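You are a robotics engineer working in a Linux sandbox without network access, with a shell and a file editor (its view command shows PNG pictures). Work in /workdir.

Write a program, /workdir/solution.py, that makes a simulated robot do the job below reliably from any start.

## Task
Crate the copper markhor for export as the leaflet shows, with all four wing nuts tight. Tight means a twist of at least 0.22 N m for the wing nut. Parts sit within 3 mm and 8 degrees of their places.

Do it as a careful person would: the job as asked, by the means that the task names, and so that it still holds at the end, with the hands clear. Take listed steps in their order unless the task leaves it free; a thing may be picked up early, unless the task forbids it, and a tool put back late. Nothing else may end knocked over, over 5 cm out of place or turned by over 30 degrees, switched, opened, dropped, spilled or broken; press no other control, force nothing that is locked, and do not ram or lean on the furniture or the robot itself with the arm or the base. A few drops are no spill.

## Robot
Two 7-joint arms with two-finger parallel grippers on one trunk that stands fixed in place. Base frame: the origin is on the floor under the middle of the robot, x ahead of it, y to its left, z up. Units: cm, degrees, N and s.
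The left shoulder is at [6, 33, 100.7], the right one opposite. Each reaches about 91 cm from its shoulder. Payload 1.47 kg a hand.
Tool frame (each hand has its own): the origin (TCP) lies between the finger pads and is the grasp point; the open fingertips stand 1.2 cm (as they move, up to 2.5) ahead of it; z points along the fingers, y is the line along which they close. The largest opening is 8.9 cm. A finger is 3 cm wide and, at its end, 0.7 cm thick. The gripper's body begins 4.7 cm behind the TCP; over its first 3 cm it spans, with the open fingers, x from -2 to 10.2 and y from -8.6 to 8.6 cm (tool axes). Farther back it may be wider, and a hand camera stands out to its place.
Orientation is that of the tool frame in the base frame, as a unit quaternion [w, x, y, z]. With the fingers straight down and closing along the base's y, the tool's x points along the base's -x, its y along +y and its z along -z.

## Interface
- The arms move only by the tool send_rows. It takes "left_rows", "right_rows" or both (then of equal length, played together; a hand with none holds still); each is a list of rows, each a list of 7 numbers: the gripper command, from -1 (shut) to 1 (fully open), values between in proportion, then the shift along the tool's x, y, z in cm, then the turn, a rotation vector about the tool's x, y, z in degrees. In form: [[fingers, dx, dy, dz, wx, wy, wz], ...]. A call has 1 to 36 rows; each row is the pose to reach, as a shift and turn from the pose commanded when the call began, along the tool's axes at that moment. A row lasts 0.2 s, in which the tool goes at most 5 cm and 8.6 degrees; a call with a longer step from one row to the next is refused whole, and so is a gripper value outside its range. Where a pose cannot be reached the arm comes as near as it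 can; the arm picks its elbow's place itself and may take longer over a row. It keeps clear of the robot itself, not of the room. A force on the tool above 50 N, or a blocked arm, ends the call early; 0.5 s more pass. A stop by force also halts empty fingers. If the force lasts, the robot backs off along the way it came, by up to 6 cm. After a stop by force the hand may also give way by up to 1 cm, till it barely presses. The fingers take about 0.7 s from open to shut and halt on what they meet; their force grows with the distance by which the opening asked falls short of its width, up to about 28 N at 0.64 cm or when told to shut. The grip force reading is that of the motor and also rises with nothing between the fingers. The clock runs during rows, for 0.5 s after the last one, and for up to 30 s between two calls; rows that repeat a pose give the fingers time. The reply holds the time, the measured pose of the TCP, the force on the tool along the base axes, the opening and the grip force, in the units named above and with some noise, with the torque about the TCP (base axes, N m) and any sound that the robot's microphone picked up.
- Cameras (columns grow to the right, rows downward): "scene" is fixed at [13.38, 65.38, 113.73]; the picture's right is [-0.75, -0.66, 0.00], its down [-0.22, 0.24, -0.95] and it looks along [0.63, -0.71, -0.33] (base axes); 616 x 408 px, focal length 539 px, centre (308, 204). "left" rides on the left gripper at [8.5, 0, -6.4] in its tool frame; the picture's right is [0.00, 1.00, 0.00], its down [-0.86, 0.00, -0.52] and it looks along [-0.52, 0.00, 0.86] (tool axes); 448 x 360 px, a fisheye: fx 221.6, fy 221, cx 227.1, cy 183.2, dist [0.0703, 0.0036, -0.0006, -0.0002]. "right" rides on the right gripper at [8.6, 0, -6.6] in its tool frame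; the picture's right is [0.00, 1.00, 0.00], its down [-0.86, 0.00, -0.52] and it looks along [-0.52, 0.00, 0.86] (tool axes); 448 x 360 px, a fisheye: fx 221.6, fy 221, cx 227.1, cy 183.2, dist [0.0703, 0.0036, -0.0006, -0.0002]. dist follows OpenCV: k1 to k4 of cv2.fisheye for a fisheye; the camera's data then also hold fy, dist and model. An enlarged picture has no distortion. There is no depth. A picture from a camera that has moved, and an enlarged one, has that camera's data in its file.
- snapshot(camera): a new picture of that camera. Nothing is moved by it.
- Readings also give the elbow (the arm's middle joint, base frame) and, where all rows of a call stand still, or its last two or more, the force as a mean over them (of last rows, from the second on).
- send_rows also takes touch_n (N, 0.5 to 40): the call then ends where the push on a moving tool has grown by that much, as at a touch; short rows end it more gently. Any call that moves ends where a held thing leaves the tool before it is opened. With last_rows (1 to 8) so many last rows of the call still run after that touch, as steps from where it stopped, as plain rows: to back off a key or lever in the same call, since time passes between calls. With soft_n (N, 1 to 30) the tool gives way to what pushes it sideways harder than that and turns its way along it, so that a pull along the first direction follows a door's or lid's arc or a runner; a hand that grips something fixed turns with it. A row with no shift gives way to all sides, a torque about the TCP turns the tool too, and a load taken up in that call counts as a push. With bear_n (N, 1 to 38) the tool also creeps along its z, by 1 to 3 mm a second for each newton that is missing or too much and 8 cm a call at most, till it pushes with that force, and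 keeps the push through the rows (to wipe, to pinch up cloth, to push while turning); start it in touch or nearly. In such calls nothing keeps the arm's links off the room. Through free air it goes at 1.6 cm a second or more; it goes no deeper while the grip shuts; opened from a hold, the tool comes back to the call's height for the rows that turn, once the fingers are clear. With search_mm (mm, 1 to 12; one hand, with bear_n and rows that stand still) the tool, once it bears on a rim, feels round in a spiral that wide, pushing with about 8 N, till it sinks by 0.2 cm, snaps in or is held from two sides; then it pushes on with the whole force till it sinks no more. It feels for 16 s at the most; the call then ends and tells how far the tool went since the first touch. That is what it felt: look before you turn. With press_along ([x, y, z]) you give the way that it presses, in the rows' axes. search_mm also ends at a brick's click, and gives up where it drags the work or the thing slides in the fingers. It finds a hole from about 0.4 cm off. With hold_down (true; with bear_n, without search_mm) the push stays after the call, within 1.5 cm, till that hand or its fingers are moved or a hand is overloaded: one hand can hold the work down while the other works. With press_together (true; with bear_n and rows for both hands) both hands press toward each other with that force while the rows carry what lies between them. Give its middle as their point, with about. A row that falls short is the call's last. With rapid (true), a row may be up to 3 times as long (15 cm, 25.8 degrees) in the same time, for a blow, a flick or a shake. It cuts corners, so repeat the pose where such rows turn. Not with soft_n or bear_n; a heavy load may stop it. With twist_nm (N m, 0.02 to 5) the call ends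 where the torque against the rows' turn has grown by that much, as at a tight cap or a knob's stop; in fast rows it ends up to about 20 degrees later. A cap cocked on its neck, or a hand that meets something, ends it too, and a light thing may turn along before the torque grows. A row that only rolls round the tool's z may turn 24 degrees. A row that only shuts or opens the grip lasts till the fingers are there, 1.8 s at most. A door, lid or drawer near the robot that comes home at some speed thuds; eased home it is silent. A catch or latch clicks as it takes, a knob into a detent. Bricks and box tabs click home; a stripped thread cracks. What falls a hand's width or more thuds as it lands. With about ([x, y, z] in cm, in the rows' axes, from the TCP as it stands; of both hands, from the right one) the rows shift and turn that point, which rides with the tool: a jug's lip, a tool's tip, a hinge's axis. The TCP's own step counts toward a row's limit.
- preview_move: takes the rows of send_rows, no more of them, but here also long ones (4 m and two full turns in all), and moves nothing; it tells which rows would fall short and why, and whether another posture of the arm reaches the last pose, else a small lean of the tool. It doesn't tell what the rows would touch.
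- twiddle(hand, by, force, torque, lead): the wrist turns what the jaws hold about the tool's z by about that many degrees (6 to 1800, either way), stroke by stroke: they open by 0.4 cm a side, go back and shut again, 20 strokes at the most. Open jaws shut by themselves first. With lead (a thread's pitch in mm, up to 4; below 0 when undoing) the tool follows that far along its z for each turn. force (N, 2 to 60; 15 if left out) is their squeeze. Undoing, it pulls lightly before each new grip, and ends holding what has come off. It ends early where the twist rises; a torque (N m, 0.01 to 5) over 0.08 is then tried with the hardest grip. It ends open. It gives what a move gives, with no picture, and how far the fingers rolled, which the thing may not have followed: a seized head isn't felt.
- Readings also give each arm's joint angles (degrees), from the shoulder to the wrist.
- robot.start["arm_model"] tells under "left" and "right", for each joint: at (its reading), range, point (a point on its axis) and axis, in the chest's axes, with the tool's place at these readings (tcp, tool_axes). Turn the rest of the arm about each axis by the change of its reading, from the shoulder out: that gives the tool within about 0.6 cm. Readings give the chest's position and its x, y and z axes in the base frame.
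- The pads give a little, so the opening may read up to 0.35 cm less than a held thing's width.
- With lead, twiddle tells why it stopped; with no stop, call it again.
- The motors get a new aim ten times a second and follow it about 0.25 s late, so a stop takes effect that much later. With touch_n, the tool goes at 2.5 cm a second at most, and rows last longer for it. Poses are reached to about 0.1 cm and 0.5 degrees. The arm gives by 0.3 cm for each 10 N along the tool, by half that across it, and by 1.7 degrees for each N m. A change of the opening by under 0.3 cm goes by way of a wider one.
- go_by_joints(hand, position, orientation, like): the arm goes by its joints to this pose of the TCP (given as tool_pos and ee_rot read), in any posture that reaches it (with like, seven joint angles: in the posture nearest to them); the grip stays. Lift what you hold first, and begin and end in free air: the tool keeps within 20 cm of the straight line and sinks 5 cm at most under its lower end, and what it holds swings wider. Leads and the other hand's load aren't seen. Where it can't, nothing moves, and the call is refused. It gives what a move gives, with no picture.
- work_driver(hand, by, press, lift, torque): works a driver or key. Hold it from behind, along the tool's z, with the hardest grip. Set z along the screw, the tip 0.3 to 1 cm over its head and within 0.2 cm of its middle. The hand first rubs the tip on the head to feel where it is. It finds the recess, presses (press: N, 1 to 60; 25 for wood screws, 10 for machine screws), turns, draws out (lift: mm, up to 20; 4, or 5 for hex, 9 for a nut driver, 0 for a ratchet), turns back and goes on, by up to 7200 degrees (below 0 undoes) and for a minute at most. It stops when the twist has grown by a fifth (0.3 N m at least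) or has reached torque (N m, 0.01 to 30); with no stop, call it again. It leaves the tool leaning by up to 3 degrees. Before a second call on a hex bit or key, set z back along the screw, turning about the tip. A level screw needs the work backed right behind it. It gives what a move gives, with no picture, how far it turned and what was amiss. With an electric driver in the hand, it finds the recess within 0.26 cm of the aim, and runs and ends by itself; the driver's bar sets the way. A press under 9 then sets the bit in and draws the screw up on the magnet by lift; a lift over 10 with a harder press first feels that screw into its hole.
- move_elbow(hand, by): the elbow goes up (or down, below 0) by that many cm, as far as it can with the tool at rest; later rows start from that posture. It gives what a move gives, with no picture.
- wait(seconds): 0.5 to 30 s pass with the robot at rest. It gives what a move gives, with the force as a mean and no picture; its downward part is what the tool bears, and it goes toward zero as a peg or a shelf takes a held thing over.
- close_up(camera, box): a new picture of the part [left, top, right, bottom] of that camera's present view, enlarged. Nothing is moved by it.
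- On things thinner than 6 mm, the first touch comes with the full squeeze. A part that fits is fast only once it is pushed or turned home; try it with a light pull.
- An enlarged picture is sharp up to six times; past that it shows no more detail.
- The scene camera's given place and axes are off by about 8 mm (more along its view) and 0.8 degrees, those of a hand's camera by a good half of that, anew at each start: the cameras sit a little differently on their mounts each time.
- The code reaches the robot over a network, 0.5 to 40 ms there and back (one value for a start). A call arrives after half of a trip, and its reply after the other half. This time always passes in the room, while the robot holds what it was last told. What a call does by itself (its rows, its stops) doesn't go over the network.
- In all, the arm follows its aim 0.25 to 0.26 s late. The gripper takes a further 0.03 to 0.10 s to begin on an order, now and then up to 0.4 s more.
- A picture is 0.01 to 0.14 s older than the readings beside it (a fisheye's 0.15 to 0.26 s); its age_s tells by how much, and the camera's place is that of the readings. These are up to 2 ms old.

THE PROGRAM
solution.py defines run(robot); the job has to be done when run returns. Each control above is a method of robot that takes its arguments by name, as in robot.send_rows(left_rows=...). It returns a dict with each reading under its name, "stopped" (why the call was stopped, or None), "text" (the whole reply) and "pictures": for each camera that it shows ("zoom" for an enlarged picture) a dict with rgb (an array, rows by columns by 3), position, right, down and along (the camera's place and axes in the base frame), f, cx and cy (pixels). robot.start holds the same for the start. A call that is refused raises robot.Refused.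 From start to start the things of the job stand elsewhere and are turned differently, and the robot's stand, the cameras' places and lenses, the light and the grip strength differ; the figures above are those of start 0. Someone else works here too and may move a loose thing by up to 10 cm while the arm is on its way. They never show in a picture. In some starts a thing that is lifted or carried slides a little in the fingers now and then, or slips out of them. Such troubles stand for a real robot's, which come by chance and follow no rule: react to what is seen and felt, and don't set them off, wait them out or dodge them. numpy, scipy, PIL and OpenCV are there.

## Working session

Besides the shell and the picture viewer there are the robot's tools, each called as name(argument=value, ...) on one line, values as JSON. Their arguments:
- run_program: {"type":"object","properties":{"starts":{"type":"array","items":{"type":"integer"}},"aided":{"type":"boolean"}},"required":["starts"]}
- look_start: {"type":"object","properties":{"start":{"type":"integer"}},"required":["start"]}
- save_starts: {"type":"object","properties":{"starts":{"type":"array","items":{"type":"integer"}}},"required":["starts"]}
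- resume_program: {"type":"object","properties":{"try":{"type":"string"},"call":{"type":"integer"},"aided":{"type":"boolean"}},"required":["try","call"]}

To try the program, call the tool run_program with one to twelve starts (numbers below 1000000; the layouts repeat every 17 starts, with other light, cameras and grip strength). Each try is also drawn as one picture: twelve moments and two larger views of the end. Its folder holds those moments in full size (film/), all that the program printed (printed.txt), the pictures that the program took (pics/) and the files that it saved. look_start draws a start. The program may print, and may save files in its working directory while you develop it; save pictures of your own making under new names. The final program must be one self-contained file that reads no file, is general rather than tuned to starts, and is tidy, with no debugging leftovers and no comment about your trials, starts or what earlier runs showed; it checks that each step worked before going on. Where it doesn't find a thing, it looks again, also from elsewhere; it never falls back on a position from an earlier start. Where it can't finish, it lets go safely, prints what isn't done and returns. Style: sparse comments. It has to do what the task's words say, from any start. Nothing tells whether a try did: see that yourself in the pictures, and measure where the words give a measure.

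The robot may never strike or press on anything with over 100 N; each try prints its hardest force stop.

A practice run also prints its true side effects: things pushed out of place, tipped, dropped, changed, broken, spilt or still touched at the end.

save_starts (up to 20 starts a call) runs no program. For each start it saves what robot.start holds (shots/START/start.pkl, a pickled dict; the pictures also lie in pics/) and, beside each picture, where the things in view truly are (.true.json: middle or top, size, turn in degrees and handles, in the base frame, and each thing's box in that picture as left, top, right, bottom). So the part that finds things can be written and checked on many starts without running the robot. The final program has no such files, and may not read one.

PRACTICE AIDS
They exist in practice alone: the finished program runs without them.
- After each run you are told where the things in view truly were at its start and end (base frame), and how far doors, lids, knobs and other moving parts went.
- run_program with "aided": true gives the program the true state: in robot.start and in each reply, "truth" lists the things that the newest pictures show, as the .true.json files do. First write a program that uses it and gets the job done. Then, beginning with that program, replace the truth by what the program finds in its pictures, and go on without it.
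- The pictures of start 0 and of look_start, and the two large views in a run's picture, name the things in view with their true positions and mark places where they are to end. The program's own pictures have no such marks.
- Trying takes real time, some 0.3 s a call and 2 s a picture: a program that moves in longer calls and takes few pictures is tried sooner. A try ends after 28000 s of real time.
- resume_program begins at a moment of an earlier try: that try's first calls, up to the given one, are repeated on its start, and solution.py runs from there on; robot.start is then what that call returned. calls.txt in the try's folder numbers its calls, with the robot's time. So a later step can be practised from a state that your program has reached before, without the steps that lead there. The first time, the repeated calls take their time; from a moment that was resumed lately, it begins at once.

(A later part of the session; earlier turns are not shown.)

```bash
cd /workdir; cat src/f_bench.py
```

```text
# ---------------------------------------------------------------- finding things

MARKHOR_REST = pose((0, 0, 2.0)) @ inverse(pose(turn=(5.66, 3.03, 0)))
COUNTS = {"lid": 1, "foam": 1, "markhor": 1, "post": 4, "long slat": 4, "short slat": 4, "wing nut": 4}
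LEAST_SCORE = {"pallet": 0.25, "lid": 0.3, "foam": 0.3, "markhor": 0.5, "post": 0.3, "long slat": 0.48,
               "short slat": 0.5, "wing nut": 0.27}
CLEAR_SHARE = dict.fromkeys(COUNTS, 0.7) | {"markhor": 0.47, "foam": 0.55, "lid": 0.55, "wing nut": 0.75}
CELL = {"wing nut": 0.1, "lid": 0.3, "markhor": 0.25}
STANDPOINTS = (-0.45, 0.2), (0.35, 0.2), (0, -0.45), (0, 0.7), (-0.7, -0.5), (0.6, -0.5)
FREE = 0.6, 0.6, 0.6, 8, 8, 8
TABLE_DEPTH = -27.5, 21


def level_slack(T):
    """The freedom of a thing that rests on something, in its own axes."""
    R = abs(T[:3, :3].T)
    return np.r_[R @ (0.6, 0.6, 0.05), R @ (0, 0, 5)]


def standing(kind):
    return MARKHOR_REST if kind == "markhor" else np.eye(4)


def ways_to_lie(kind):
    """Poses in which a part may end after a fall: on the table, on other things or leaning on them."""
    floors = {"foam": (0, FLOOR), "markhor": (0, FLOOR, 3.6), "post": (0, FLOOR), "lid": (0, 1.2, LID_TOP),
              "wing nut": (0, LID_TOP)}.get(kind, (0, FLOOR, FLOOR + TIER))
    fallen = {"post": [((0, 90, 0), floor) for floor in (0, 2.4, 4)] + [((0, 60, 0), 0)],
              "wing nut": [((tilt, 0, 0), floor) for tilt in (90, 122) for floor in floors]}.get(kind, [])
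    if "slat" in kind:
        fallen = [((90, 0, 0), floor) for floor in (0, 0.9, 2.4, 3.7, 6.5)] + [((45, 0, 0), 0), ((89, 10, -10), 0)]
    return [lifted(standing(kind), floor) for floor in floors] + [SHAPES[kind].resting(*way) for way in fallen]


class Bench:
    """What stands where, and the looking that finds it out."""

    def __init__(self, robot):
        self.rig = Rig(robot)
        self.left, self.right = self.rig.arms["left"], self.rig.arms["right"]
        self.table = self.crate = self.home = self.bias = None
        self.loose, self.built = [], []

    def other(self, arm):
        return self.right if arm is self.left else self.left

    def nearer_arm(self, point):
        return min(self.left, self.right, key=lambda arm: norm(arm.shoulder[:2] - point[:2]))

    def things(self, but=None):
        for thing in self.built:
            thing.pose = self.crate @ thing.place
        return [t for t in (Thing("pallet", self.crate), *self.built, *self.loose) if t is not but]

    def fitted(self, kind):
        return [thing for thing in self.built if thing.kind == kind]

    def missing(self, kind):
        return COUNTS[kind] - sum(t.kind == kind for t in self.things())

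    def screens(self, near, but=None):
        return [(t.shape.boxes, t.pose) for t in self.things(but) if apart(t.pose, near) < 22]

    def aloft(self, arm, T):
        """The pose, raised so that the hand is clear of everything on the table."""
        lowest = apply(T, corners_of(hand_boxes(OPEN)))[:, 2].min()
        return arm.reachable(lifted(T, max(self.table + 17 - lowest, 0)))

    def rise(self, arm):
        high = self.aloft(arm, arm.pose)
        if high[2, 3] > arm.pose[2, 3] + 1:
            arm.travel(high)

    def park(self, arm):
        """Out of the way, with the hand's camera on the middle of the table."""
        rest = moved(pointing(125 * arm.sign, -35), arm.shoulder + [32, 0, 0])
        if apart(arm.pose, rest) > 2 and not arm.held:
            if self.table:
                self.rise(arm)
            arm.swing(rest)
            arm.jaws(OPEN)

    def fly(self, arm, goal, opening=OPEN):
        """Takes the empty hand to the pose, by way of free air."""
        self.rise(arm)
        high = self.aloft(arm, goal)
        arm.swing(high)
        arm.jaws(opening)
        if apart(high, goal) > 0.1:
            arm.travel(goal)

    def look(self, arm, point, distance, azimuth=0, tilt=31, lean=0):
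        self.park(self.other(arm))
        self.fly(arm, self.aloft(arm, arm.viewpoint(point, distance, azimuth, tilt, lean)) if self.built else
                 arm.reachable(arm.viewpoint(point, distance, azimuth, tilt, lean)))
        self.rig.rest()

    def find_pallet(self):
        """Finds the pallet and the table's height."""
        self.park(self.left)
        arm, views = self.right, []
        for x, y in (66, -12), (54, 2), (74, -28), (70, 10):
            arm.swing(moved(pointing(0, 31), (x, y, arm.shoulder[2])))
            self.rig.rest()
            views.append(arm.camera.take())
            if len(views) < 2:
                continue
            chart = Chart(views, (72, -4), (26, 30), 0.3)
            found = [next(chart.candidates("pallet", flat(z=z), 1)) for z in arm.shoulder[2] - np.arange(21, 33, 1.5)]
            score, T = max(found, key=lambda one: one[0])
            note("pallet", score, T)  #D
            if score > LEAST_SCORE["pallet"]:
                self.table, self.crate = T[2, 3], flat(*T[:3, 3], wrap(yaw_of(T), 180))
                return
        raise Trouble("the pallet was not found")

    def calibrate(self, arm):
        """Learns from the pallet how the hand's camera sits, and its colours; gives the pallet's pose."""
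        pallet, views = SHAPES["pallet"], []
        for azimuth, tilt, lean in (0, 31, 0), (0, 52, 0), (-50, 35, 0), (50, 20, -22), (-20, 45, 15), (25, 40, 0):
            self.look(arm, apply(self.crate, (0, 0, 3)), 28, arm.sign * azimuth, tilt, arm.sign * lean)
            views.append(arm.camera.take(apply(self.crate, 0.8 * pallet.corners)))
            if len(views) < 4:
                continue
            arm.camera.error, T = np.eye(4), self.crate
            for reach in 1.3, 0.4:
                T, shares = fit(pallet, T, views, (1, 1, 1, 0, 0, 2), reach, mount=(0.6, 0.6, 1, 0.6, 0.6, 0.6))
            note("calibrate", arm.side, T, shares, arm.camera.error)  #D
            if shares.mean() > 0.75:
                deck = apply(T, np.dstack([*np.mgrid[-4:5, -6:7], np.full((9, 13), FLOOR)]))
                colour = np.median(views[0].sample(views[0].pixels(deck)).reshape(-1, 3), 0)
                arm.camera.gain = arm.camera.gain * np.float32([185, 158, 98]) / colour
                return T
        raise Trouble(f"the {arm.side} camera could not be set up on the pallet")

    def overlaps(self, thing, axes=3):
        """Whether the thing would lie in a known one or, with two axes, over it."""
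        inner = apply(thing.pose, thing.shape.inner)
        gaps = np.min([other.gap(inner, axes) for other in self.things(thing)], 0)
        twin = any(t.kind == thing.kind == "wing nut" and norm(t.middle - thing.middle) < 2 for t in self.things(thing))
        return twin or np.mean(gaps < (0.2 if axes == 3 else 0.5)) > 0.3

    def possible(self, thing):
        """Whether the thing could lie so: on the table or on something, and in nothing."""
        hull = apply(thing.pose, thing.shape.hull[:, :3])
        height = (hull[:, 2] - thing.shape.hull[:, 3]).min() - self.table
        if height < -0.6 or not TABLE_DEPTH[0] < apply(inverse(self.home), thing.middle)[0] < TABLE_DEPTH[1]:
            return False
        borne = height < 1.3 or any(other.gap(hull).min() < 1 for other in self.things(thing))
        return borne and not self.overlaps(thing)

    def overview(self, arm, middle, half, standpoints, zoom=False):
        area, views = [(middle[0] + i * half[0], middle[1] + j * half[1], self.table) for i in SIGNS for j in SIGNS], []
        for dx, dy in standpoints:
            self.look(arm, (middle[0] + dx * half[0], middle[1] + arm.sign * dy * half[1], self.table), 36)
            views.append(arm.camera.take(area if zoom else None))
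        return views

    def survey(self, arm, kinds, middle, half):
        """Adds the parts of these kinds that stand in the area."""
        views = []
        for standpoints in STANDPOINTS[:3], STANDPOINTS[3:]:
            if any(self.missing(kind) for kind in kinds):
                views += self.overview(arm, middle, half, standpoints)
            for kind in filter(self.missing, kinds):
                chart = Chart(views, middle, half, CELL.get(kind, 0.15))
                for score, T in chart.candidates(kind, lifted(standing(kind), self.table), 18):
                    thing = Thing(kind, T)
                    if score > LEAST_SCORE[kind] and self.missing(kind) and not self.overlaps(thing, 2):
                        thing.pose, shares = fit(thing.shape, T, views, level_slack(T), 0.4)
                        note("found", kind, score, shares.mean(), thing.pose)  #D
                        if shares.mean() > (0.3 if kind == "wing nut" else 0.36):
                            self.loose.append(thing)

    def guesses(self, views, kind, middle, half, hints):
        """Unknown parts of the kind that the views may show, however they lie, with their worth; the best first."""
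        screens = [(thing.shape.boxes, thing.pose) for thing in self.things() if thing not in self.loose]
        chart, found = Chart(views, middle[:2], half, CELL.get(kind, 0.15), screens), []
        things = [Thing(kind, hint.pose, True) for hint in hints if hint.kind == kind]
        for rest in ways_to_lie(kind):
            likely = (Thing(kind, T, True) for score, T in chart.candidates(kind, lifted(rest, self.table), 50)
                      if score > LEAST_SCORE[kind] / 3)
            things += itertools.islice(filter(self.possible, likely), 3)
        for thing in things:
            screens = self.screens(thing.pose)
            thing.pose, shares = fit(thing.shape, thing.pose, views, FREE, 0.7, screens)
            if len(shares) > 1 and self.possible(thing):
                purity = np.mean([view.purity(thing.shape, thing.pose, screens) for view in views])
                found.append((shares.mean() * min(purity + 0.3, 1), thing))
        return sorted(found, key=lambda guess: -guess[0])

    def worth_needed(self, guess):
        """Among other wooden parts a false post or slat finds edges too."""
        if guess.kind not in ("post", "long slat", "short slat"):
            return CLEAR_SHARE[guess.kind]
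        hull = apply(guess.pose, guess.shape.hull[:, :3])
        near = [thing for thing in self.things() if np.mean(thing.gap(hull) < 1.5) > 0.1]
        return max([0.7 if thing in self.loose else 0.8 for thing in near], default=0.6)

    def examine(self, arm, guess):
        """Looks closely where a part seems to be, and adds what is there."""
        middle, views = guess.middle, []
        radius = norm(np.ptp(guess.shape.bounds, axis=0)) / 2 + 1.5
        for azimuth, tilt, lean in (0, 31, 0), (0, 58, 0), (35, 35, 22):
            self.look(arm, middle, 27, arm.bearing(middle) + arm.sign * azimuth, tilt, arm.sign * lean)
            views.append(arm.camera.take(middle + radius * np.r_[np.eye(3), -np.eye(3)]))
        for worth, thing in self.guesses(views, guess.kind, middle, (radius + 2,) * 2, [guess])[:1]:
            note("examine", thing.kind, worth, thing.middle, tilt_of(thing.pose))  #D
            [show(view, thing.kind, thing.pose, tag=str(k)) for k, view in enumerate(views[:2])]  #D
            if worth > self.worth_needed(thing):
                self.loose.append(thing)

    def hunt(self, point, hints=()):
        """Looks round the point for what has moved or is missing."""
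        arm, half = self.nearer_arm(point), (18, 18)
        views = self.overview(arm, point, half, STANDPOINTS[:3], zoom=True)
        for thing in [t for t in self.loose if norm(t.middle[:2] - point[:2]) < 16]:
            screens = self.screens(thing.pose, thing)
            if fit(thing.shape, thing.pose, views, level_slack(thing.pose), 0.4, screens)[1].max() < 0.5:
                note("gone", thing.kind, thing.middle)  #D
                self.loose.remove(thing)
                hints = [*hints, thing]
        for kind in filter(self.missing, COUNTS):
            seen = []
            for worth, guess in self.guesses(views, kind, point, half, hints):
                fresh = all(norm(guess.middle - middle) > 2 for middle in seen) and not self.overlaps(guess)
                if worth > 0.3 and fresh and len(seen) < 3 + self.missing(kind) and self.missing(kind):
                    note("guess", kind, worth, guess.middle, tilt_of(guess.pose))  #D
                    seen.append(guess.middle)
                    self.examine(arm, guess)

    def check(self, arm, thing):
        """Measures a loose part from where the hand is, and so sees that it is still there."""
        self.rig.rest()
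        view = arm.camera.take(apply(thing.pose, thing.shape.corners))
        screens = self.screens(thing.pose, thing)
        T, (share,) = fit(thing.shape, thing.pose, [view], level_slack(thing.pose), 0.6, screens)
        note("check", thing.kind, share, inverse(thing.pose) @ T)  #D
        show(view, thing.kind, T)  #D
        if share < 0.8 * CLEAR_SHARE[thing.kind]:
            raise Trouble(f"the {thing.kind} is not where it was")
        thing.pose = T

    def fit_crate(self, arm, slack, before=None, bias=np.eye(4)):
        shape = SHAPES["pallet"]
        for thing in self.built:
            if thing.kind not in ("markhor", "wing nut"):
                shape = shape.joined(thing.shape, thing.place, seen=thing.kind in ("post", "lid"))
        view = arm.camera.take(apply(self.crate, shape.corners))
        view.given = bias @ view.given
        screens = [(before.shape.boxes, before.pose)] if before else []
        T, share = refit(shape, self.crate, [view], slack, 0.55, screens)
        note("crate", arm.side, share, T)  #D
        show(view, shape, T, screens)  #D
        if share < 0.42:
            raise Trouble("the crate is not where it was")
        return T

    def level(self, T):
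        """The crate's pose as it stands on the table."""
        return flat(*T[:2, 3], np.clip(T[2, 3], self.table - 0.12, self.table + 0.12), yaw_of(T))

    def look_at_crate(self, arm):
        """Measures the crate from above, where it may also have moved or sit on something."""
        middle = apply(self.crate, (0, 0, 4))
        self.look(arm, middle, 28, tilt=38)
        try:
            T = self.fit_crate(arm, (0.5, 0.5, 0.3, 1, 1, 2))
        except Trouble:
            chart = Chart(self.overview(arm, middle, (20, 20), STANDPOINTS[:3]), middle[:2], (22, 22), 0.3)
            kind, place = ("lid", flat(0, 0, LID_SEAT, 90)) if self.fitted("lid") else ("pallet", np.eye(4))
            T = next(chart.candidates(kind, lifted(place, self.table), 1))[1] @ inverse(place)
            yaw = yaw_of(self.crate)
            self.crate = flat(*T[:3, 3], yaw + wrap(yaw_of(T) - yaw, 180))
            self.look(arm, apply(self.crate, (0, 0, 4)), 28, tilt=38)
            T = self.fit_crate(arm, (0.5, 0.5, 0.3, 1, 1, 2))
        self.crate = T
        if SHAPES["pallet"].misfit(T, self.level(T))[2] < 0.35:
            self.crate = self.level(T)
            self.measure_crate(arm)

    def measure_crate(self, arm, before=None):
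        self.crate = self.level(self.fit_crate(arm, (0.5, 0.5, 0.1, 0, 0, 2), before))

    def watch(self, arm, before=None):
        """Measures the crate from both hands, and so how their cameras differ."""
        self.measure_crate(arm, before)
        self.bias = self.crate @ inverse(self.fit_crate(self.other(arm), (0.5,) * 6, before))

    def both_views(self, arm, thing, close):
        """Pictures of a part at the crate from both hands. From close by, only the parked one sees the crate whole."""
        self.rig.rest()
        if close:
            self.crate = self.fit_crate(self.other(arm), (0.5, 0.5, 0, 0, 0, 2), thing, self.bias)
        else:
            self.watch(arm, thing)
        views = [hand.camera.take(apply(thing.pose, thing.shape.corners)) for hand in (arm, self.other(arm))]
        views[1].given = self.bias @ views[1].given
        return views

    def tie(self, views, rod, before):
        """Makes the crate and the second view agree with where the first one sees the rod."""
        screens = [(before.shape.boxes, before.pose)]
        (own, a), (other, b) = (refit(ROD, rod, [view], (0.3, 0.3, 0, 0, 0, 0), 0.6, screens) for view in views)
        note("rod", a, b, (own - rod)[:3, 3], (other - rod)[:3, 3])  #D
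        [show(view, ROD, T, screens, "rod") for view, T in zip(views, (own, other))]  #D
        if min(a, b) > 0.45 and max(apart(own, rod), apart(other, rod)) < 0.8:
            self.crate = moved(self.crate, (own - rod)[:3, 3])
            views[1].given = moved(views[1].given, (own - other)[:3, 3])

    def sight(self, thing, views, slack, others=()):
        """Measures a part at the crate."""
        screens, clear = self.screens(thing.pose, thing), CLEAR_SHARE[thing.kind]
        T, share = refit(thing.shape, thing.pose, views, slack, clear, screens, others)
        note("sight", thing.kind, share, inverse(thing.pose) @ T)  #D
        [show(view, thing.kind, T, screens) for view in views]  #D
        if share < 0.7 * clear:
            raise Trouble(f"the {thing.kind} is not seen where it should be")
        thing.pose = T
```

```bash
cd /workdir; cat src/g_hands.py
```

```text
# ---------------------------------------------------------------- handling things

class Grip:
    """The tool's pose in a thing's axes. With a skew, the thing turns into the jaws as they shut."""

    def __init__(self, point, width, tilt=0, cost=0, spread=1.2, azimuth=0, lean=0, skew=None):
        self.width, self.opening, self.cost, self.skew = width, min(width + spread, OPEN), cost, skew
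        self.hold = moved(pointing(azimuth, tilt, lean), point) @ pose((0, 0, -fingertip(width)))
        self.aim = self.hold if skew is None else skew @ self.hold

    def slid(self, hold):
        """The nearest hold that the flat pads allow."""
        off = inverse(self.hold) @ hold
        return self.hold @ pose(off[:3, 3] * (1, 0, 1), turn_of(off) * (0, 1, 0))


def slat_grips(half):
    return [Grip((x, 0, 1.7), 0.59, 0, (half - x) / 30 + abs(lean) / 50 + less / 4, 1.4 + abs(lean) / 40 - less,
                 skew=pose((0, 0, 2.4), (lean, 0, 0)) @ pose((0, 0, -2.4)) if lean else None)
            for x in np.arange(half - 3.2, 0, -0.5) for lean in range(-48, 49, 4) for less in (0, 0.7)]


def edge_grips(half, sign):
    """Grips across the width of a slat that lies flat or aslant, which leave room for the other hand."""
    return [Grip((x, -sign * (0.24 - 1.5 * sine(abs(tilt)) + 1.3 * sine(abs(roll))), TIER / 2), 2.66, 0,
                 abs(x) / 30 + abs(tilt) / 40 + abs(roll) / 60, azimuth=tilt, lean=roll - 90 * sign)
            for x in np.arange(half - 7, 3 - half, -1) for tilt in (0, -12, 12) for roll in range(-20, 21, 10)]


def wing_grips(tilts):
    """Grips across the wing tips of a nut that lies on its side."""
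    return [Grip(apply(pose((0, 0, 1.1), (tilt - 90, 0, 0)), (0, 0.62 - (tilt - 90) / 150, 0.9)), 3.3, tilt,
                 azimuth=90, skew=flat(yaw=roll)) for tilt in tilts for roll in range(-20, 21, 5)]


# For each kind: the usual hand, grips, the height from which it has to fit closely, how it may
# lie in the hand, the force that seats it, and how far it may end off (x, y, height, angle).
Handling = namedtuple("Handling", "side grips entry slack force limits")
HANDLING = {
    "foam": Handling("right", [Grip((x, 0, 0.4 + 1.5 * sine(tilt)), 5.6, tilt, abs(x - 0.4) / 20 + tilt / 200, 1.0)
                               for x in np.arange(-3.5, 4, 0.5) for tilt in (10, 16, 22, 28)],
                     FLOOR + 1, (0.5, 0.1, 0.5, 0.5, 5, 0.5), 4, (0.3, 0.3, 0.4, 7)),
    "markhor": Handling("right", [Grip((-1.95, 4.37, -0.96 + 1.5 * sine(tilt)), 6.5, tilt, abs(tilt - 16) / 100, 1.3,
                                       azimuth) for tilt in (10, 16, 22) for azimuth in (0, 180)],
                        6.6, (0.5, 0.5, 0.5, 8, 8, 8), 2.5, (0.3, 0.3, 0.7, 7)),
    "post": Handling("left", [Grip((0, 0, 5.2), 2.58, tilt, tilt / 200) for tilt in (0, 8, 15, 22, 30)],
                     ROD_TOP, (0.3, 0.1, 0.3, 1, 3, 1), 5, (0.6, 0.6, 0.6, 7)),
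    "long slat": Handling("left", slat_grips(8.6), LID_SEAT, (0.5, 0.1, 0.5, 2, 5, 0.7), 5, (1.5, 0.5, 0.6, 7)),
    "short slat": Handling("left", slat_grips(5.6), LID_SEAT, (0.5, 0.1, 0.5, 2, 5, 0.7), 5, (1.5, 0.5, 0.6, 7)),
    "lid": Handling("right", [Grip((3, 0, 1.1 + 1.5 * sine(abs(tilt)) + 2 * sine(abs(lean))), 2.72, tilt,
                                   abs(tilt) / 150 + abs(lean) / 40, 1.6, lean=lean)
                              for tilt in range(-30, 31, 10) for lean in range(-8, 9, 4)],
                    ROD_TOP, (0.3, 0.1, 0.3, 2, 4, 1), 5, (0.6, 0.6, 0.5, 7)),
    "wing nut": Handling("right", [Grip((0, 0, 0.35), 1.41)],
                         ROD_TOP, (0.3, 0.1, 0.2, 0.5, 1.5, 8), 4, (0.6, 0.6, 0.7, 180)),
}

# Grips with which a fallen or distant part is stood on a free spot, and its lean when it is let go.
RIGHTING = {
    "post": [([Grip((np.sign(tilt) * (1.1 - 1.5 * sine(90 - tilt)), 0, 4.5), 2.58, tilt, abs(tilt - 50) / 400)
               for tilt in (-45, -35, 50, 60)], (0, 0, 0))],
    "wing nut": [(wing_grips([90]), (-28, 0, 0)),
                 (wing_grips([106, 114, 122]), (-88, 0, 0)),
                 ([Grip((1.5 * sine(90 - tilt) - 0.5, 0, 0.12 + 1.5 * sine(tilt)), 1.41, tilt,
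                        (tilt + abs(yaw)) / 200, 1.2 + abs(yaw) / 25, skew=flat(yaw=yaw))
                   for tilt in (0, 15, 30) for yaw in range(-50, 51, 25)], (0, 0, 0)),
                 ([Grip(apply(flat(yaw=90 + yaw), (1.5 * sine(90 - tilt) - 0.9, 0, 0.12 + 1.5 * sine(tilt))),
                        3.4 * sine(90 - yaw), tilt, (tilt + abs(yaw)) / 200, azimuth=90 + yaw)
                   for tilt in (20, 32) for yaw in range(-24, 25, 12)], (0, 0, 0))],
}

# A slat's way into the grooves: shift toward the hand, shift sideways, heights of the far and the near end.
SWEEP = [(0.12, -0.25, 0.35, 1.25), (0.12, -0.25, 0.05, 0.95), (0.12, 0.25, -0.55, 0.35),
         (0, 0.15, -0.8, 0.1), (0, -0.15, -1.25, -0.35), (0, 0, -1.6, -1.6)]

ON_TOP = "lid", "wing nut"
Plan = namedtuple("Plan", "arm thing turn grip goal")


class Handler(Bench):
    def __init__(self, robot):
        super().__init__(robot)
        self.spots, self.misses = [], []

    def obstacles(self, but=None):
        """Balls (x, y, z, radius) along the edges of all things, and inside the loose ones."""
        parts = [(t.pose, t.shape.hull) for t in (Thing("bench", self.home), *self.things(but))]
        parts += [(t.pose, t.shape.core) for t in self.loose if t is not but]
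        return np.concatenate([np.c_[apply(T, balls[:, :3]), balls[:, 3]] for T, balls in parts])

    def room(self, tool, width, balls):
        """The gap between the hand and the obstacles, at this pose and on its way there."""
        boxes = hand_boxes(width)
        gap = apply(tool, corners_of(boxes))[:, 2].min() - self.table + 0.1
        for T in *(lifted(tool, rise) for rise in (0, 1.5, 3, 5)), tool @ pose((0, 0, -4)):
            points = apply(inverse(T), balls[:, :3])
            near = ((points > (-7, -9, -25)) & (points < (12, 9, 4.5))).all(1)
            if near.any() and gap > -0.3:
                gap = min(gap, -(depth_in(points[near], boxes) + balls[near, 3]).max())
        return gap

    def roomiest(self, arm, poses, hold, width, rise, balls):
        """The index of the pose at which the hand has most room, and that room; grips that failed count against it."""
        merits = [-9]
        for tool in (T @ hold for T in poses):
            cost = abs(arm.roll(tool)) / 3000 + 0.4 * sum(apart(tool, miss) < 1 for miss in self.misses)
            merits.append(min(self.room(tool, width, balls), 0.7) - cost if arm.can_take(tool, rise) else -9)
        return np.argmax(merits) - 1, max(merits)

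    def choose(self, arms, thing, grips, goals, rise=2):
        """The best way for the first arm that can to take the thing to one of the goals."""
        best, plan, balls = -np.inf, None, self.obstacles(thing)
        starts = [thing.pose @ turn for turn in thing.shape.turns]
        for arm, grip in itertools.product(arms, sorted(grips, key=lambda grip: grip.cost)):
            if plan and (plan.arm is not arm or 0.7 - grip.cost <= best):
                break
            i, room = self.roomiest(arm, starts, grip.aim, grip.opening, 3, balls)
            if room > -0.15 and room - grip.cost > best:
                j, end_room = self.roomiest(arm, goals, grip.hold, grip.width + 0.9, rise, balls)
                room = min(room, end_room + 0.2)
                if room > -0.15 and room - grip.cost > best:
                    best, plan = room - grip.cost, Plan(arm, thing, thing.shape.turns[i], grip, goals[j])
        plan and note("choose", thing.kind, plan.arm.side, plan.grip.aim, plan.goal, best + plan.grip.cost)  #D
        return plan

    def free_places(self, thing, rest):
        """Poses at which the thing has room on the table, on spots where other parts stood at first."""
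        balls = np.concatenate([apply(t.pose, np.r_[t.shape.hull[:, :3], t.shape.inner])
                                for t in (Thing("bench", self.home), *self.things(thing))])
        tree = cKDTree(balls[:, :2])
        places = [flat(*spot, self.table, yaw) @ rest for spot in self.spots for yaw in range(0, 360, 30)]
        return [T for T in places if tree.query(apply(T, thing.shape.hull[:, :3])[:, :2])[0].min() > 2.5]

    def grasp(self, plan):
        arm, thing, turn, grip, _ = plan
        thing.pose = thing.pose @ turn
        self.park(self.other(arm))
        self.fly(arm, arm.reachable(thing.pose @ grip.aim @ pose((0, 0, -6))), grip.opening)
        self.check(arm, thing)
        goal = thing.pose @ grip.aim
        before = goal @ pose((0, 0, -3))
        arm.travel(before)
        arm.settle(before, within=0.1)
        if arm.push(goal, 5) < 0.45:
            arm.jaws(0)
        note("gripped", thing.kind, arm.width, inverse(goal) @ arm.pose, arm.read("contact_force"))  #D
        if arm.grip > -1 or abs(arm.width - grip.width) > 0.15 + 0.1 * grip.width:
            self.misses.append(goal)
            arm.jaws(grip.opening)
            arm.go(before, 1.5)
            raise Trouble(f"the {thing.kind} was not gripped")
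        arm.held, arm.clasp, arm.hold = thing, grip, grip.slid(grip.hold @ inverse(goal) @ arm.pose)

    def pick(self, plan):
        self.grasp(plan)
        plan.arm.travel(plan.arm.reachable(lifted(plan.arm.pose, 2.2)), 1.5)

    def carry(self, arm, goal):
        """Takes the held thing to the goal, no higher than it has to go."""
        thing, end = arm.held, goal @ arm.hold
        if norm((arm.pose - end)[:2, 3]) < 1 and norm(turn_of(inverse(end) @ arm.pose)) < 10:
            return arm.travel(end)
        load = np.r_[apply(inverse(arm.hold), thing.shape.hull[:, :3]), corners_of(hand_boxes(arm.width))]
        balls, way, needs = self.obstacles(thing), [], []
        tree = cKDTree(balls[:, :2])
        for s in np.linspace(0, 1, 41):
            T = arm.between(arm.pose, end, s, max(s - 0.25, 0) / 0.75)
            T[2, 3] = self.table + 2.2 - (apply(T, load)[:, 2].min() - T[2, 3])
            T[0, 3] += max(self.home[0, 3] + TABLE_DEPTH[0] + 9 - T[0, 3], 0) * sine(180 * s) ** 0.5 * (s < 1)
            for _ in range(2):
                T = arm.reachable(T)
                points = apply(T, load)
                pairs = tree.sparse_distance_matrix(cKDTree(points[:, :2]), 2.5, output_type="ndarray")
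                T = lifted(T, np.max(balls[pairs["i"], 2:].sum(1) + 1.3 - points[pairs["j"], 2], initial=0))
            way.append(T)
            needs.append(T[2, 3])
        needs = maximum_filter1d([max(needs[0], arm.pose[2, 3]), *needs[1:-1], max(needs[-1], end[2, 3])], 3)
        heights = np.minimum(np.maximum.accumulate(needs), np.maximum.accumulate(needs[::-1])[::-1])
        way = [arm.reachable(lifted(T, z - T[2, 3])) for T, z in zip(way, heights)]
        if way[0][2, 3] > arm.pose[2, 3] + 0.3:
            arm.travel(way[0], 3)
        arm.follow(way, 3)
        arm.arrived(way[-1])
        if apart(arm.pose, end) > 0.3:
            arm.travel(end, 3)

    def release(self, arm, rise=3):
        if arm.held:
            arm.held.pose = arm.load
        arm.jaws(arm.width + 1)
        arm.travel(arm.reachable(lifted(arm.pose, rise)), 2)

    def set_down(self, arm, goal):
        thing = arm.held
        self.carry(arm, lifted(goal, 1.2))
        arm.push(lifted(goal @ arm.hold, -0.3), 3)
        self.release(arm)
        thing.pose, thing.strayed = goal, True

    def let_go(self, arm):
        """Puts down what the hand holds, on a free spot if it can, and rises."""
        if arm.held in self.loose:
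            places = self.free_places(arm.held, standing(arm.held.kind))
            index, room = self.roomiest(arm, places, arm.hold, arm.width + 1, 2, self.obstacles(arm.held))
            if room > -0.15:
                self.set_down(arm, places[index])
        if arm.held:
            arm.push(lifted(arm.pose, self.table + 2.5 - arm.pose[2, 3]), 4)
        if arm.grip == -1 and arm.width > 0.15:
            self.release(arm)
        self.rise(arm)

    def hand_over(self, slat, goals, rise):
        """Takes a slat that lies flat by its edges and passes it to the other hand; gives that hand's plan."""
        half = slat.shape.bounds[1, 0]
        grip = Grip((half - 3.2, 0, 1.7), 0.59, spread=2)
        nearer = self.nearer_arm(slat.middle)
        for giver in nearer, self.other(nearer):
            taker = self.other(giver)
            meeting = pose(self.crate[:3, 3] + (2, 21 * giver.sign, 13), (45 * giver.sign, 0, 0))
            first = self.choose([giver], slat, edge_grips(half, giver.sign), [meeting], 0)
            index, room = self.roomiest(taker, goals, grip.hold, grip.width + 0.9, rise, self.obstacles(slat))
            if first and room > -0.35:
                second = Plan(taker, slat, np.eye(4), grip, goals[index])
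                self.pick(first)
                self.carry(giver, meeting)
                slat.pose = giver.load
                self.fly(taker, slat.pose @ grip.hold @ pose((0, 0, -14)))
                self.grasp(second)
                giver.jaws(giver.width + 1.5)
                giver.travel(giver.pose @ pose((0, 0, -7)), 2)
                self.park(giver)
                return second

    def stand_up(self, thing):
        """Moves a part that cannot be used as it lies to a free spot, upright; tells whether there was a way."""
        nearer = self.nearer_arm(thing.middle)
        for grips, lean in RIGHTING.get(thing.kind, []):
            rest = thing.shape.resting(lean)
            plan = self.choose([nearer, self.other(nearer)], thing, grips, self.free_places(thing, rest))
            if plan:
                self.pick(plan)
                self.set_down(plan.arm, plan.goal)
                thing.pose = plan.goal @ inverse(rest)
                if any(lean):
                    self.loose.remove(thing)
                    self.examine(plan.arm, thing)
                return True
        return False

    def hook(self, arm, thing, point, way):
        """A pose with the shut fingers behind this point of the thing, and a free stroke along the way."""
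        catch = Thing("handle", thing.pose) if thing.kind == "lid" else thing
        line = point - np.arange(1, 18, 0.3)[:, None] * unit(way)
        bottom = max(apply(catch.pose, catch.shape.body)[:, 2].min(), self.table) + 0.12
        everything, others = self.obstacles(), self.obstacles(thing)
        slants = (0, 0), (15, 0), (30, 0), (10, 25), (10, -25), (45, 0), (10, 42), (10, -42), (54, 0)
        for gap, slant, yaw in itertools.product((2.2, 3.5, 5), slants, (0, 30, -30, 60, -60, 90, -90)):
            tool = moved(pointing(yaw, *slant), line[np.argmax(catch.gap(line) > gap)]) @ pose((0, 0, -fingertip(0)))
            tool = lifted(tool, bottom - apply(tool, corners_of(gripper_boxes(0)))[:, 2].min())
            stroke = way + (gap - 1.2) * unit(way)
            if (arm.can_take(tool, 4) and all(apart(tool, miss) > 1 for miss in self.misses)
                    and self.room(tool, 0, everything) > 0.1
                    and all(self.room(moved(tool, step), 0, others) > 0.1 for step in along((0, 0, 0), stroke, 1))):
                return tool, stroke

    def shoves(self, arm, thing):
        """Where to push a part, which way, and where it would end; those that bring it near and free come first."""
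        tree, haven = cKDTree(self.obstacles(thing)[:, :2]), self.home[:3, 3] + (-14, 27 * arm.sign, 0)
        hull, length = thing.shape.hull[:, :3], thing.pose[:3, 0] * thing.shape.bounds[1, 0]
        farthest, shoves = max(norm(thing.middle - arm.shoulder), 78), []
        for yaw, end in itertools.product(range(0, 360, 20), (0, -0.7, 0.7) if "slat" in thing.kind else (0,)):
            way = apply(flat(yaw=yaw), (5, 0, 0))
            turn = np.degrees(np.cross(length, way)[2] / norm(length) ** 2) * end * 1.15
            shift, centred = way * (1 - 0.8 * abs(end)), moved(thing.pose, -thing.middle)
            path = [flat(*(thing.middle + s * shift), s * turn) @ centred for s in (0.3, 0.6, 1)]
            gaps = [tree.query(apply(T, hull)[:, :2])[0].min() for T in path]
            if norm(apply(path[-1], thing.shape.middle) - arm.shoulder) < farthest and (not end or abs(turn) > 22):
                drawback = norm(apply(path[-1], hull) - haven).min() / 2 - np.minimum(gaps, 4).sum()
                shoves.append((drawback, thing.middle + end * length, way, path[-1]))
        return [shove[1:] for shove in sorted(shoves, key=lambda shove: shove[0])]

    def pull(self, thing):
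        """Draws a part to where it is nearer and has more room."""
        arm = self.nearer_arm(thing.middle)
        for point, way, result in self.shoves(arm, thing)[:16]:
            if hook := self.hook(arm, thing, point, way):
                tool, stroke = hook
                self.park(self.other(arm))
                self.fly(arm, lifted(tool, 2), 0)
                arm.push(tool, 3)
                arm.go(moved(arm.pose, stroke), 0.4, touch_n=8)
                note("pulled", way, tool, arm.pose[:3, 3] - tool[:3, 3], arm.read("contact_force"))  #D
                arm.travel(moved(arm.pose, (0, 0, 1) - unit(way)), 1)
                self.misses.append(tool)
                thing.pose = result
                self.loose.remove(thing)
                return self.hunt(thing.middle, [thing])
        raise Trouble(f"the {thing.kind} is out of reach")

    def measure_held(self, arm, close, rod=None):
        """Measures the crate, and how the tool now sits on the thing that it holds."""
        thing, arm.hold = arm.held, arm.clasp.slid(arm.hold)
        thing.pose = arm.load
        views = self.both_views(arm, thing, close)
        if rod is not None:
            self.tie(views, self.crate @ rod, thing)
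        pitched = [arm.pose @ pose(turn=(0, sign * pitch, 0)) @ inverse(arm.hold)
                   for pitch in (5, 10, 16, 24) for sign in SIGNS]
        self.sight(thing, views, HANDLING[thing.kind].slack, pitched)
        arm.hold = inverse(thing.pose) @ arm.pose

    def sits(self, thing, place):
        off = thing.shape.misfit(thing.pose, self.crate @ place)
        norm(off[:2]) < 3 and note("  off", thing.kind, off)  #D
        return (off < HANDLING[thing.kind].limits).all()

    def thread(self, arm, mouth, side):
        """Dips a slat's far end and sweeps each end in turn over its groove; tells whether both went in."""
        slat = arm.held
        half = slat.shape.bounds[1, 0]
        way = [mouth @ pose((u, side * v, (far + near) / 2), (0, np.degrees((far - near) / 2 / half), 0)) @ arm.hold
               for u, v, far, near in SWEEP]
        arm.settle(way[0], apply(inverse(arm.hold), (-half, 0, 0)), 0.08)
        arm.follow(way[1:], 0.25, touch_n=6)
        note("swept", inverse(mouth) @ arm.load, arm.read("contact_force"))  #D
        self.measure_held(arm, close=True)
        ends = apply(inverse(mouth) @ slat.pose, [(-half, 0, 0), (half, 0, 0)])
        note("ends", ends)  #D
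        return (ends[:, 2] < -0.3).all() and (abs(ends[:, 1]) < 0.6).all()

    def lower(self, arm, goal, force, search):
        """Lowers the held thing to the goal, feeling for the hole where it is told to; tells whether it got there."""
        below = lifted(goal @ arm.hold, -0.5)
        for _ in range(3):
            arm.push(below, force)
            left = (arm.pose - below)[2, 3] - 0.5
            note("down", inverse(goal) @ arm.load, arm.read("contact_force"))  #D
            if left < 0.25 or not search or not arm.feel_in(3, 3):
                break
        return left < 0.25 or not search and left < 0.6 and arm.push(below, 2 * force) < 0.85

    def seat(self, arm, place):
        """Brings the held thing into its place."""
        thing = arm.held
        kind, handling = thing.kind, HANDLING[thing.kind]
        drop = handling.entry - place[2, 3]
        for side in 1, -1, 1, -1, 1:
            self.carry(arm, lifted(self.crate @ place, drop + 0.8))
            self.measure_held(arm, kind in ON_TOP, flat(*place[:2, 3]) if kind == "wing nut" else None)
            goal = self.crate @ place
            if "slat" in kind:
                entered = self.thread(arm, lifted(goal, drop), side)
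                down = entered and self.lower(arm, flat(*thing.pose[:2, 3], goal[2, 3], yaw_of(thing.pose)), 5, False)
            else:
                arm.settle(lifted(goal @ arm.hold, drop + 0.4), inverse(arm.hold)[:3, 3])
                down = self.lower(arm, goal, handling.force, search=handling.entry == ROD_TOP)
            if down and kind in ON_TOP:
                self.measure_held(arm, close=True)
                down = self.sits(thing, place)
            if down:
                return
            arm.travel(lifted(arm.pose, goal[2, 3] + drop + 0.8 - arm.load[2, 3]), 1.5)
        raise Trouble(f"the {kind} does not go into its place")
```

```bash
cd /workdir; cat src/b_parts.py src/i_run.py src/z_dev.py
```

```text
# ---------------------------------------------------------------- the kit

ROD_X, ROD_Y, ROD_TOP = 6.35, 9.34, 11.73
FLOOR, RIM, TIER = 2.2, 2.8, 3.7
LID_SEAT, LID_THICK = FLOOR + 2 * TIER, 0.9
LID_TOP = LID_SEAT + LID_THICK
SIGNS = (-1, 1)
CORNERS = [(i * ROD_X, j * ROD_Y) for i in SIGNS for j in SIGNS]


def copper(rgb):
    red = (rgb[..., 0] - rgb[..., 1]) / (rgb[..., 0] + rgb[..., 1] + 20)
    return np.clip(np.maximum((red - 0.02) / 0.18, (rgb[..., 0] + rgb[..., 2] - 370) / 40), 0, 1)


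def wood(rgb):
    return np.clip((rgb[..., 1] - rgb[..., 2]) / (rgb[..., 1] + rgb[..., 2] + 20) / 0.1, 0, 1)


def grey(rgb):
    return np.clip(2 - np.ptp(rgb, axis=-1) / (rgb.sum(-1) + 60) / 0.06, 0, 1)


def slat_shape(half):
    tabs = [[i * half, i * (half - 1.54), -0.29, 0.29, 0, TIER] for i in SIGNS]
    return Shape([[-half, half, -0.29, 0.29, 0.52, TIER - 0.52], *tabs], height=TIER, colour=wood)


def pallet_shape():
    a, b, wall = 8.19, 11.17, 0.47
    rim = [box for i in SIGNS for box in ([i * a, i * (a - wall), -b, b, FLOOR, RIM],
                                          [-a, a, i * b, i * (b - wall), FLOOR, RIM])]
    return Shape(rim, rings=[(x, y, ROD_TOP, 0.19) for x, y in CORNERS],
                 limbs=[((x, y, 3, 0.29), (x, y, ROD_TOP - 0.3, 0.29)) for x, y in CORNERS],
                 cover=[[-a, a, -b, b, 0, FLOOR]], step=0.5, colour=wood)


def bench_shape():
    """The low blocks round the pallet's place: its cleats and the rails of the slat racks."""
    cleats = [[-4.9, 4.9, j * 11.4, j * 12.2] for j in SIGNS]
    cleats += [[i * 8.4, i * 9.2, j * 8.5, j * 11] for i in SIGNS for j in SIGNS]
    rails = [[x - 6.8, x + 6.8, y + j * half - 0.4, y + j * half + 0.4]
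             for x, y, half in ((3.2, 30, 7.8), (-14.2, 36.5, 4.8)) for j in SIGNS]
    return Shape([[*block, 0, 0.9] for block in cleats + rails], step=0.4)


def markhor_shape():
    chains = [
        [(-2.41, 2.38, 0, 1.26), (-0.45, 2.65, -0.12, 1.13), (0.92, 2.45, -0.11, 1.32)],
        [(1.56, 1.32, 0.09, 0.75), (2.04, 0.33, 0, 0.64), (2.32, -0.59, -0.06, 0.65)],
        [(2.29, -0.78, -0.08, 0.78), (2.97, -0.72, -0.22, 0.59), (3.88, -0.47, -0.2, 0.31)],
        [(2.41, 3.21, -0.19, 0.39), (2.8, 2.16, -0.25, 0.45), (3.0, 1.17, -0.23, 0.54), (3.09, 0.19, -0.2, 0.52)],
        [(2.0, 2.7, -0.1, 0.6), (2.3, 1.5, -0.1, 0.7), (2.6, 0.3, -0.1, 0.6)],
        [(-2.59, 3.0, -0.04, 0.69), (-2.93, 2.11, -0.04, 0.73)],
        [(-3.39, 1.79, 0.09, 0.31), (-4.14, 1.1, 0.11, 0.1)],
        [(1.25, 3.61, 0.58, 0.46), (1.04, 5.43, 0.57, 0.23), (0.78, 6.72, 0.56, 0.19), (0.99, 7.44, 0.52, 0.21)],
        [(1.6, 3.61, -0.89, 0.43), (2.17, 5.44, -1.08, 0.23), (2.16, 6.85, -1.12, 0.19), (2.34, 7.45, -1.05, 0.2)],
        [(-2.03, 3.47, 0.69, 0.67), (-1.92, 4.17, 0.72, 0.47), (-2.67, 5.36, 0.75, 0.22), (-2.16, 7.45, 0.68, 0.19)],
        [(-2.42, 3.31, -0.72, 0.57), (-2.49, 4.21, -0.74, 0.43), (-3.49, 5.25, -0.74, 0.23), (-3.0, 7.39, -0.85, 0.2)],
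        [(2.16, -1.67, 0.16, 0.24), (1.71, -4.13, 1.15, 0.24), (1.0, -7.03, 2.72, 0.05)],
        [(2.2, -1.61, -0.34, 0.25), (1.57, -4.05, -1.18, 0.22), (0.8, -7.15, -2.51, 0.07)]]
    return Shape(limbs=[pair for chain in chains for pair in zip(chain, chain[1:])],
                 step=0.25, period=360, colour=copper)


def nut_shape():
    wing = (0.95, 0.08), (1.68, 1.1), (1.58, 1.76), (1.15, 1.76), (0.7, 0.93)
    lines = [((i * xa, j * 0.13, za), (i * xb, j * 0.13, zb)) for i in SIGNS for j in SIGNS
             for (xa, za), (xb, zb) in zip(wing, wing[1:])]
    plates = [[i * a, i * b, -0.11, 0.11, low, high] for i in SIGNS
              for a, b, low, high in ((0.6, 1.1, 0.35, 0.85), (0.9, 1.4, 0.75, 1.25), (1.15, 1.58, 1.0, 1.7))]
    return Shape(rings=[(0, 0, 0.86, 0.62), (0, 0, 0.86, 0.4)], lines=lines, step=0.1,
                 cover=[[-0.45, 0.45, -0.45, 0.45, 0, 0.8], *plates], colour=grey)


SHAPES = {
    "bench": bench_shape(),
    "pallet": pallet_shape(),
    "foam": Shape([[-5.37, 5.37, -2.78, 2.78, 0, 1.95],
                   *[[i * 5.37, i * 4.73, -2.78, 2.78, 0, 3.26] for i in SIGNS]], colour=grey),
    "markhor": markhor_shape(),
    "post": Shape([[-0.68, 0.68, -0.68, 0.68, 0, 7.4],
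                   *[[i * 0.38, i * 1.28, j * 0.38, j * 1.28, 0, 7.4] for i in SIGNS for j in SIGNS]],
                  rings=[(0, 0, 7.4, 0.36), (0, 0, -0.03, 0.36)], step=0.25, period=90, height=7.4, colour=wood),
    "long slat": slat_shape(8.6),
    "short slat": slat_shape(5.6),
    "lid": Shape([[-10.66, 10.66, -7.67, 7.67, 0, LID_THICK], [-5.3, 5.3, -1.36, 1.36, 0, 2.4]],
                 rings=[(y, x, LID_THICK, 0.37) for x, y in CORNERS], step=0.5, colour=wood),
    "handle": Shape([[-5.3, 5.3, -1.36, 1.36, LID_THICK + 0.2, 2.4]]),
    "wing nut": nut_shape(),
}
ROD = Shape(rings=[(0, 0, ROD_TOP, 0.19), (0, 0, LID_TOP, 0.37)], step=0.1,
            limbs=[((0, 0, LID_TOP, 0.29), (0, 0, ROD_TOP - 0.3, 0.29))])


class Thing:
    def __init__(self, kind, T, strayed=False):
        self.kind, self.pose, self.strayed = kind, T, strayed
        self.shape, self.place = SHAPES[kind], None

    @property
    def middle(self):
        return apply(self.pose, self.shape.middle)

    @property
    def upright(self):
        return min(tilt_of(self.pose @ turn) for turn in self.shape.turns) < 15

    def gap(self, points, axes=3):
        return self.shape.gap(apply(inverse(self.pose), points), axes)


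def run(robot):
    job = Job(robot)
    try:
        job.work()
        print("The markhor is crated and all four wing nuts are tight.")
    except Exception as reason:
        print(f"Stopped: {reason}. Not done: {job.not_done()}.")
    job.stand_clear()
# DEV
import pickle, time as _time, os
_SHOTS=[]; _T0=_time.time(); _N=[0]
def _fmt(a):
    if isinstance(a,np.ndarray) and a.shape==(4,4): return '<%.2f %.2f %.2f|%.1f %.1f %.1f>'%(*a[:3,3],*turn_of(a))
    if isinstance(a,np.ndarray): return '['+' '.join('%.2f'%v for v in a.ravel())+']'
    if isinstance(a,(float,np.floating)): return '%.2f'%a
    return str(a)[:150]
def note(*a):
    with open('notes.txt','a') as f: print(_N[0],*map(_fmt,a),file=f)
def show(view,kind,T,screens=(),tag=''):
    im=np.clip(view.image*view.camera.gain,0,255).astype(np.uint8); S=SHAPES[kind] if isinstance(kind,str) else kind; kind=kind if isinstance(kind,str) else 'crate'
    X=apply(T,S.outline(apply(inverse(T),view.eye))[0]); X=X[view.shows(X,screens)]
    for u in view.pixels(X): cv2.circle(im,tuple(int(v) for v in np.round(u*16)),11,(255,0,255),-1,cv2.LINE_AA,4)
    os.makedirs('show',exist_ok=True); cv2.imwrite('show/%04d_%s_%s.jpg'%(_N[0],kind.replace(' ',''),view.camera.name[0]+tag),im[...,::-1])
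_take=Camera.take
def _take2(self,points=None):
    v=_take(self,points); os.makedirs('views',exist_ok=True)
    pickle.dump(dict(P=_LAST[0],name=self.name,error=self.error,gain=self.gain,screens=v.screens,given=v.given),open('views/%04d.pkl'%_N[0],'wb')); return v
Camera.take=_take2
_LAST=[None]
class _Proxy:
    def __init__(s,r,start): s.r=r; s.start=start; s.Refused=r.Refused
    def __getattr__(s,name):
        def f(**k):
            r=getattr(s.r,name)(**k); _N[0]+=1
            if r.get('pictures'): _LAST[0]=list(r['pictures'].values())[0]
            if r.get('truth'): s.truth=r['truth']
            if 'out of reach' in r['text']: note('  ~ out of reach')
            if (r.get('stopped') and 'by as much as was asked' not in r['stopped']) or 'sound' in r['text'].lower() or 'heard' in r['text'].lower(): note('  ~',(r.get('stopped') or '').split(';')[0][11:],[l for l in r['text'].split('\n') if 'sound' in l.lower() or 'heard' in l.lower()])
            with open('texts.txt','a') as g: print(_N[0],name,{a:b for a,b in k.items() if 'rows' not in a},r['text'].replace('\n',' | '),file=g)
            return r
        return f
def save_state(job):
    th=lambda t:(t.kind,t.pose,t.strayed,t.place)
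    pickle.dump(dict(table=job.table,crate=job.crate,home=job.home,bias=job.bias,spots=job.spots,loose=[th(t) for t in job.loose],built=[th(t) for t in job.built],cams={k:(a.camera.error,a.camera.gain,a.offset) for k,a in job.rig.arms.items()},reading={k:v for k,v in job.rig.reading.items() if k!='pictures'}),open('state_%d.pkl'%_N[0],'wb'))
    note('== %d built; real %.0f s, clock %.0f'%(len(job.built),_time.time()-_T0,job.rig.reading['clock']))
def make_job(robot):
    pickle.dump(robot.start,open('start.pkl','wb')); _DROP['rng']=np.random.default_rng(seed_of(robot)); return Job(_Proxy(robot,robot.start))
def dev(f):
    import traceback
    try: f()
    except Exception as t:
        note('FAILED',type(t).__name__,t); print('FAILED',t); open('trace.txt','w').write(traceback.format_exc())
_DROP={'in':None,'want':{},'p':1.0,'rows':22}
_send=Arm.send
def _send2(self,rows,**o):
    if _DROP['in'] is not None and _DROP.get('arm') is self:
        if self.grip>-1 or o or not self.held: _DROP['want'][_DROP['kind']]+=1; _DROP['in']=None
        elif _DROP['in']<len(rows) and (self.pose@pose(rows[min(_DROP['in']+3,len(rows)-1)][1:4]))[0,3]<55: _DROP['want'][_DROP['kind']]+=1; _DROP['in']=None
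        elif _DROP['in']<len(rows):
            k=_DROP['in']; _DROP['in']=None; g=float(np.clip(2*(self.width+0.7)/OPEN-1,-1,1))
            rows=[list(r) for r in rows[:k+4]]
            for r in rows[k:]: r[0]=g
            thing,self.held=self.held,None
            self.rig.call('send_rows',**{f'{self.side}_rows':rows}); self.rig.call('send_rows',**{f'{self.side}_rows':[[g]+[0]*6]*2}); self.grip=g
            thing.pose=self.load; note('FORCED DROP',thing.kind,thing.pose); raise Trouble(f"forced drop of the {thing.kind}")
        else: _DROP['in']-=len(rows)
    return _send(self,rows,**o)
Arm.send=_send2
_grasp=Handler.grasp
def _grasp2(self,plan):
    _grasp(self,plan); k=plan.thing.kind
    if _DROP['want'].get(k,0)>0 and not plan.thing.strayed and _DROP['rng'].random()<(1 if COUNTS[k]==1 else _DROP['p']):
        _DROP['want'][k]-=1; _DROP.update(arm=plan.arm,kind=k); _DROP['in']=int(_DROP['rng'].integers(_DROP.get('from',2),_DROP['rows']))
Handler.grasp=_grasp2
def seed_of(robot): return int(robot.start['pictures']['scene']['rgb'].sum())
def until(job,built,troubles=99):
    adv,rec,n=job.advance,job.recover,[0]
    def advance(): return len(job.built)<built and adv()
    def recover():
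        n[0]+=1
        if n[0]>troubles: raise Impasse('dev stop')
        rec()
    job.advance,job.recover=advance,recover
```

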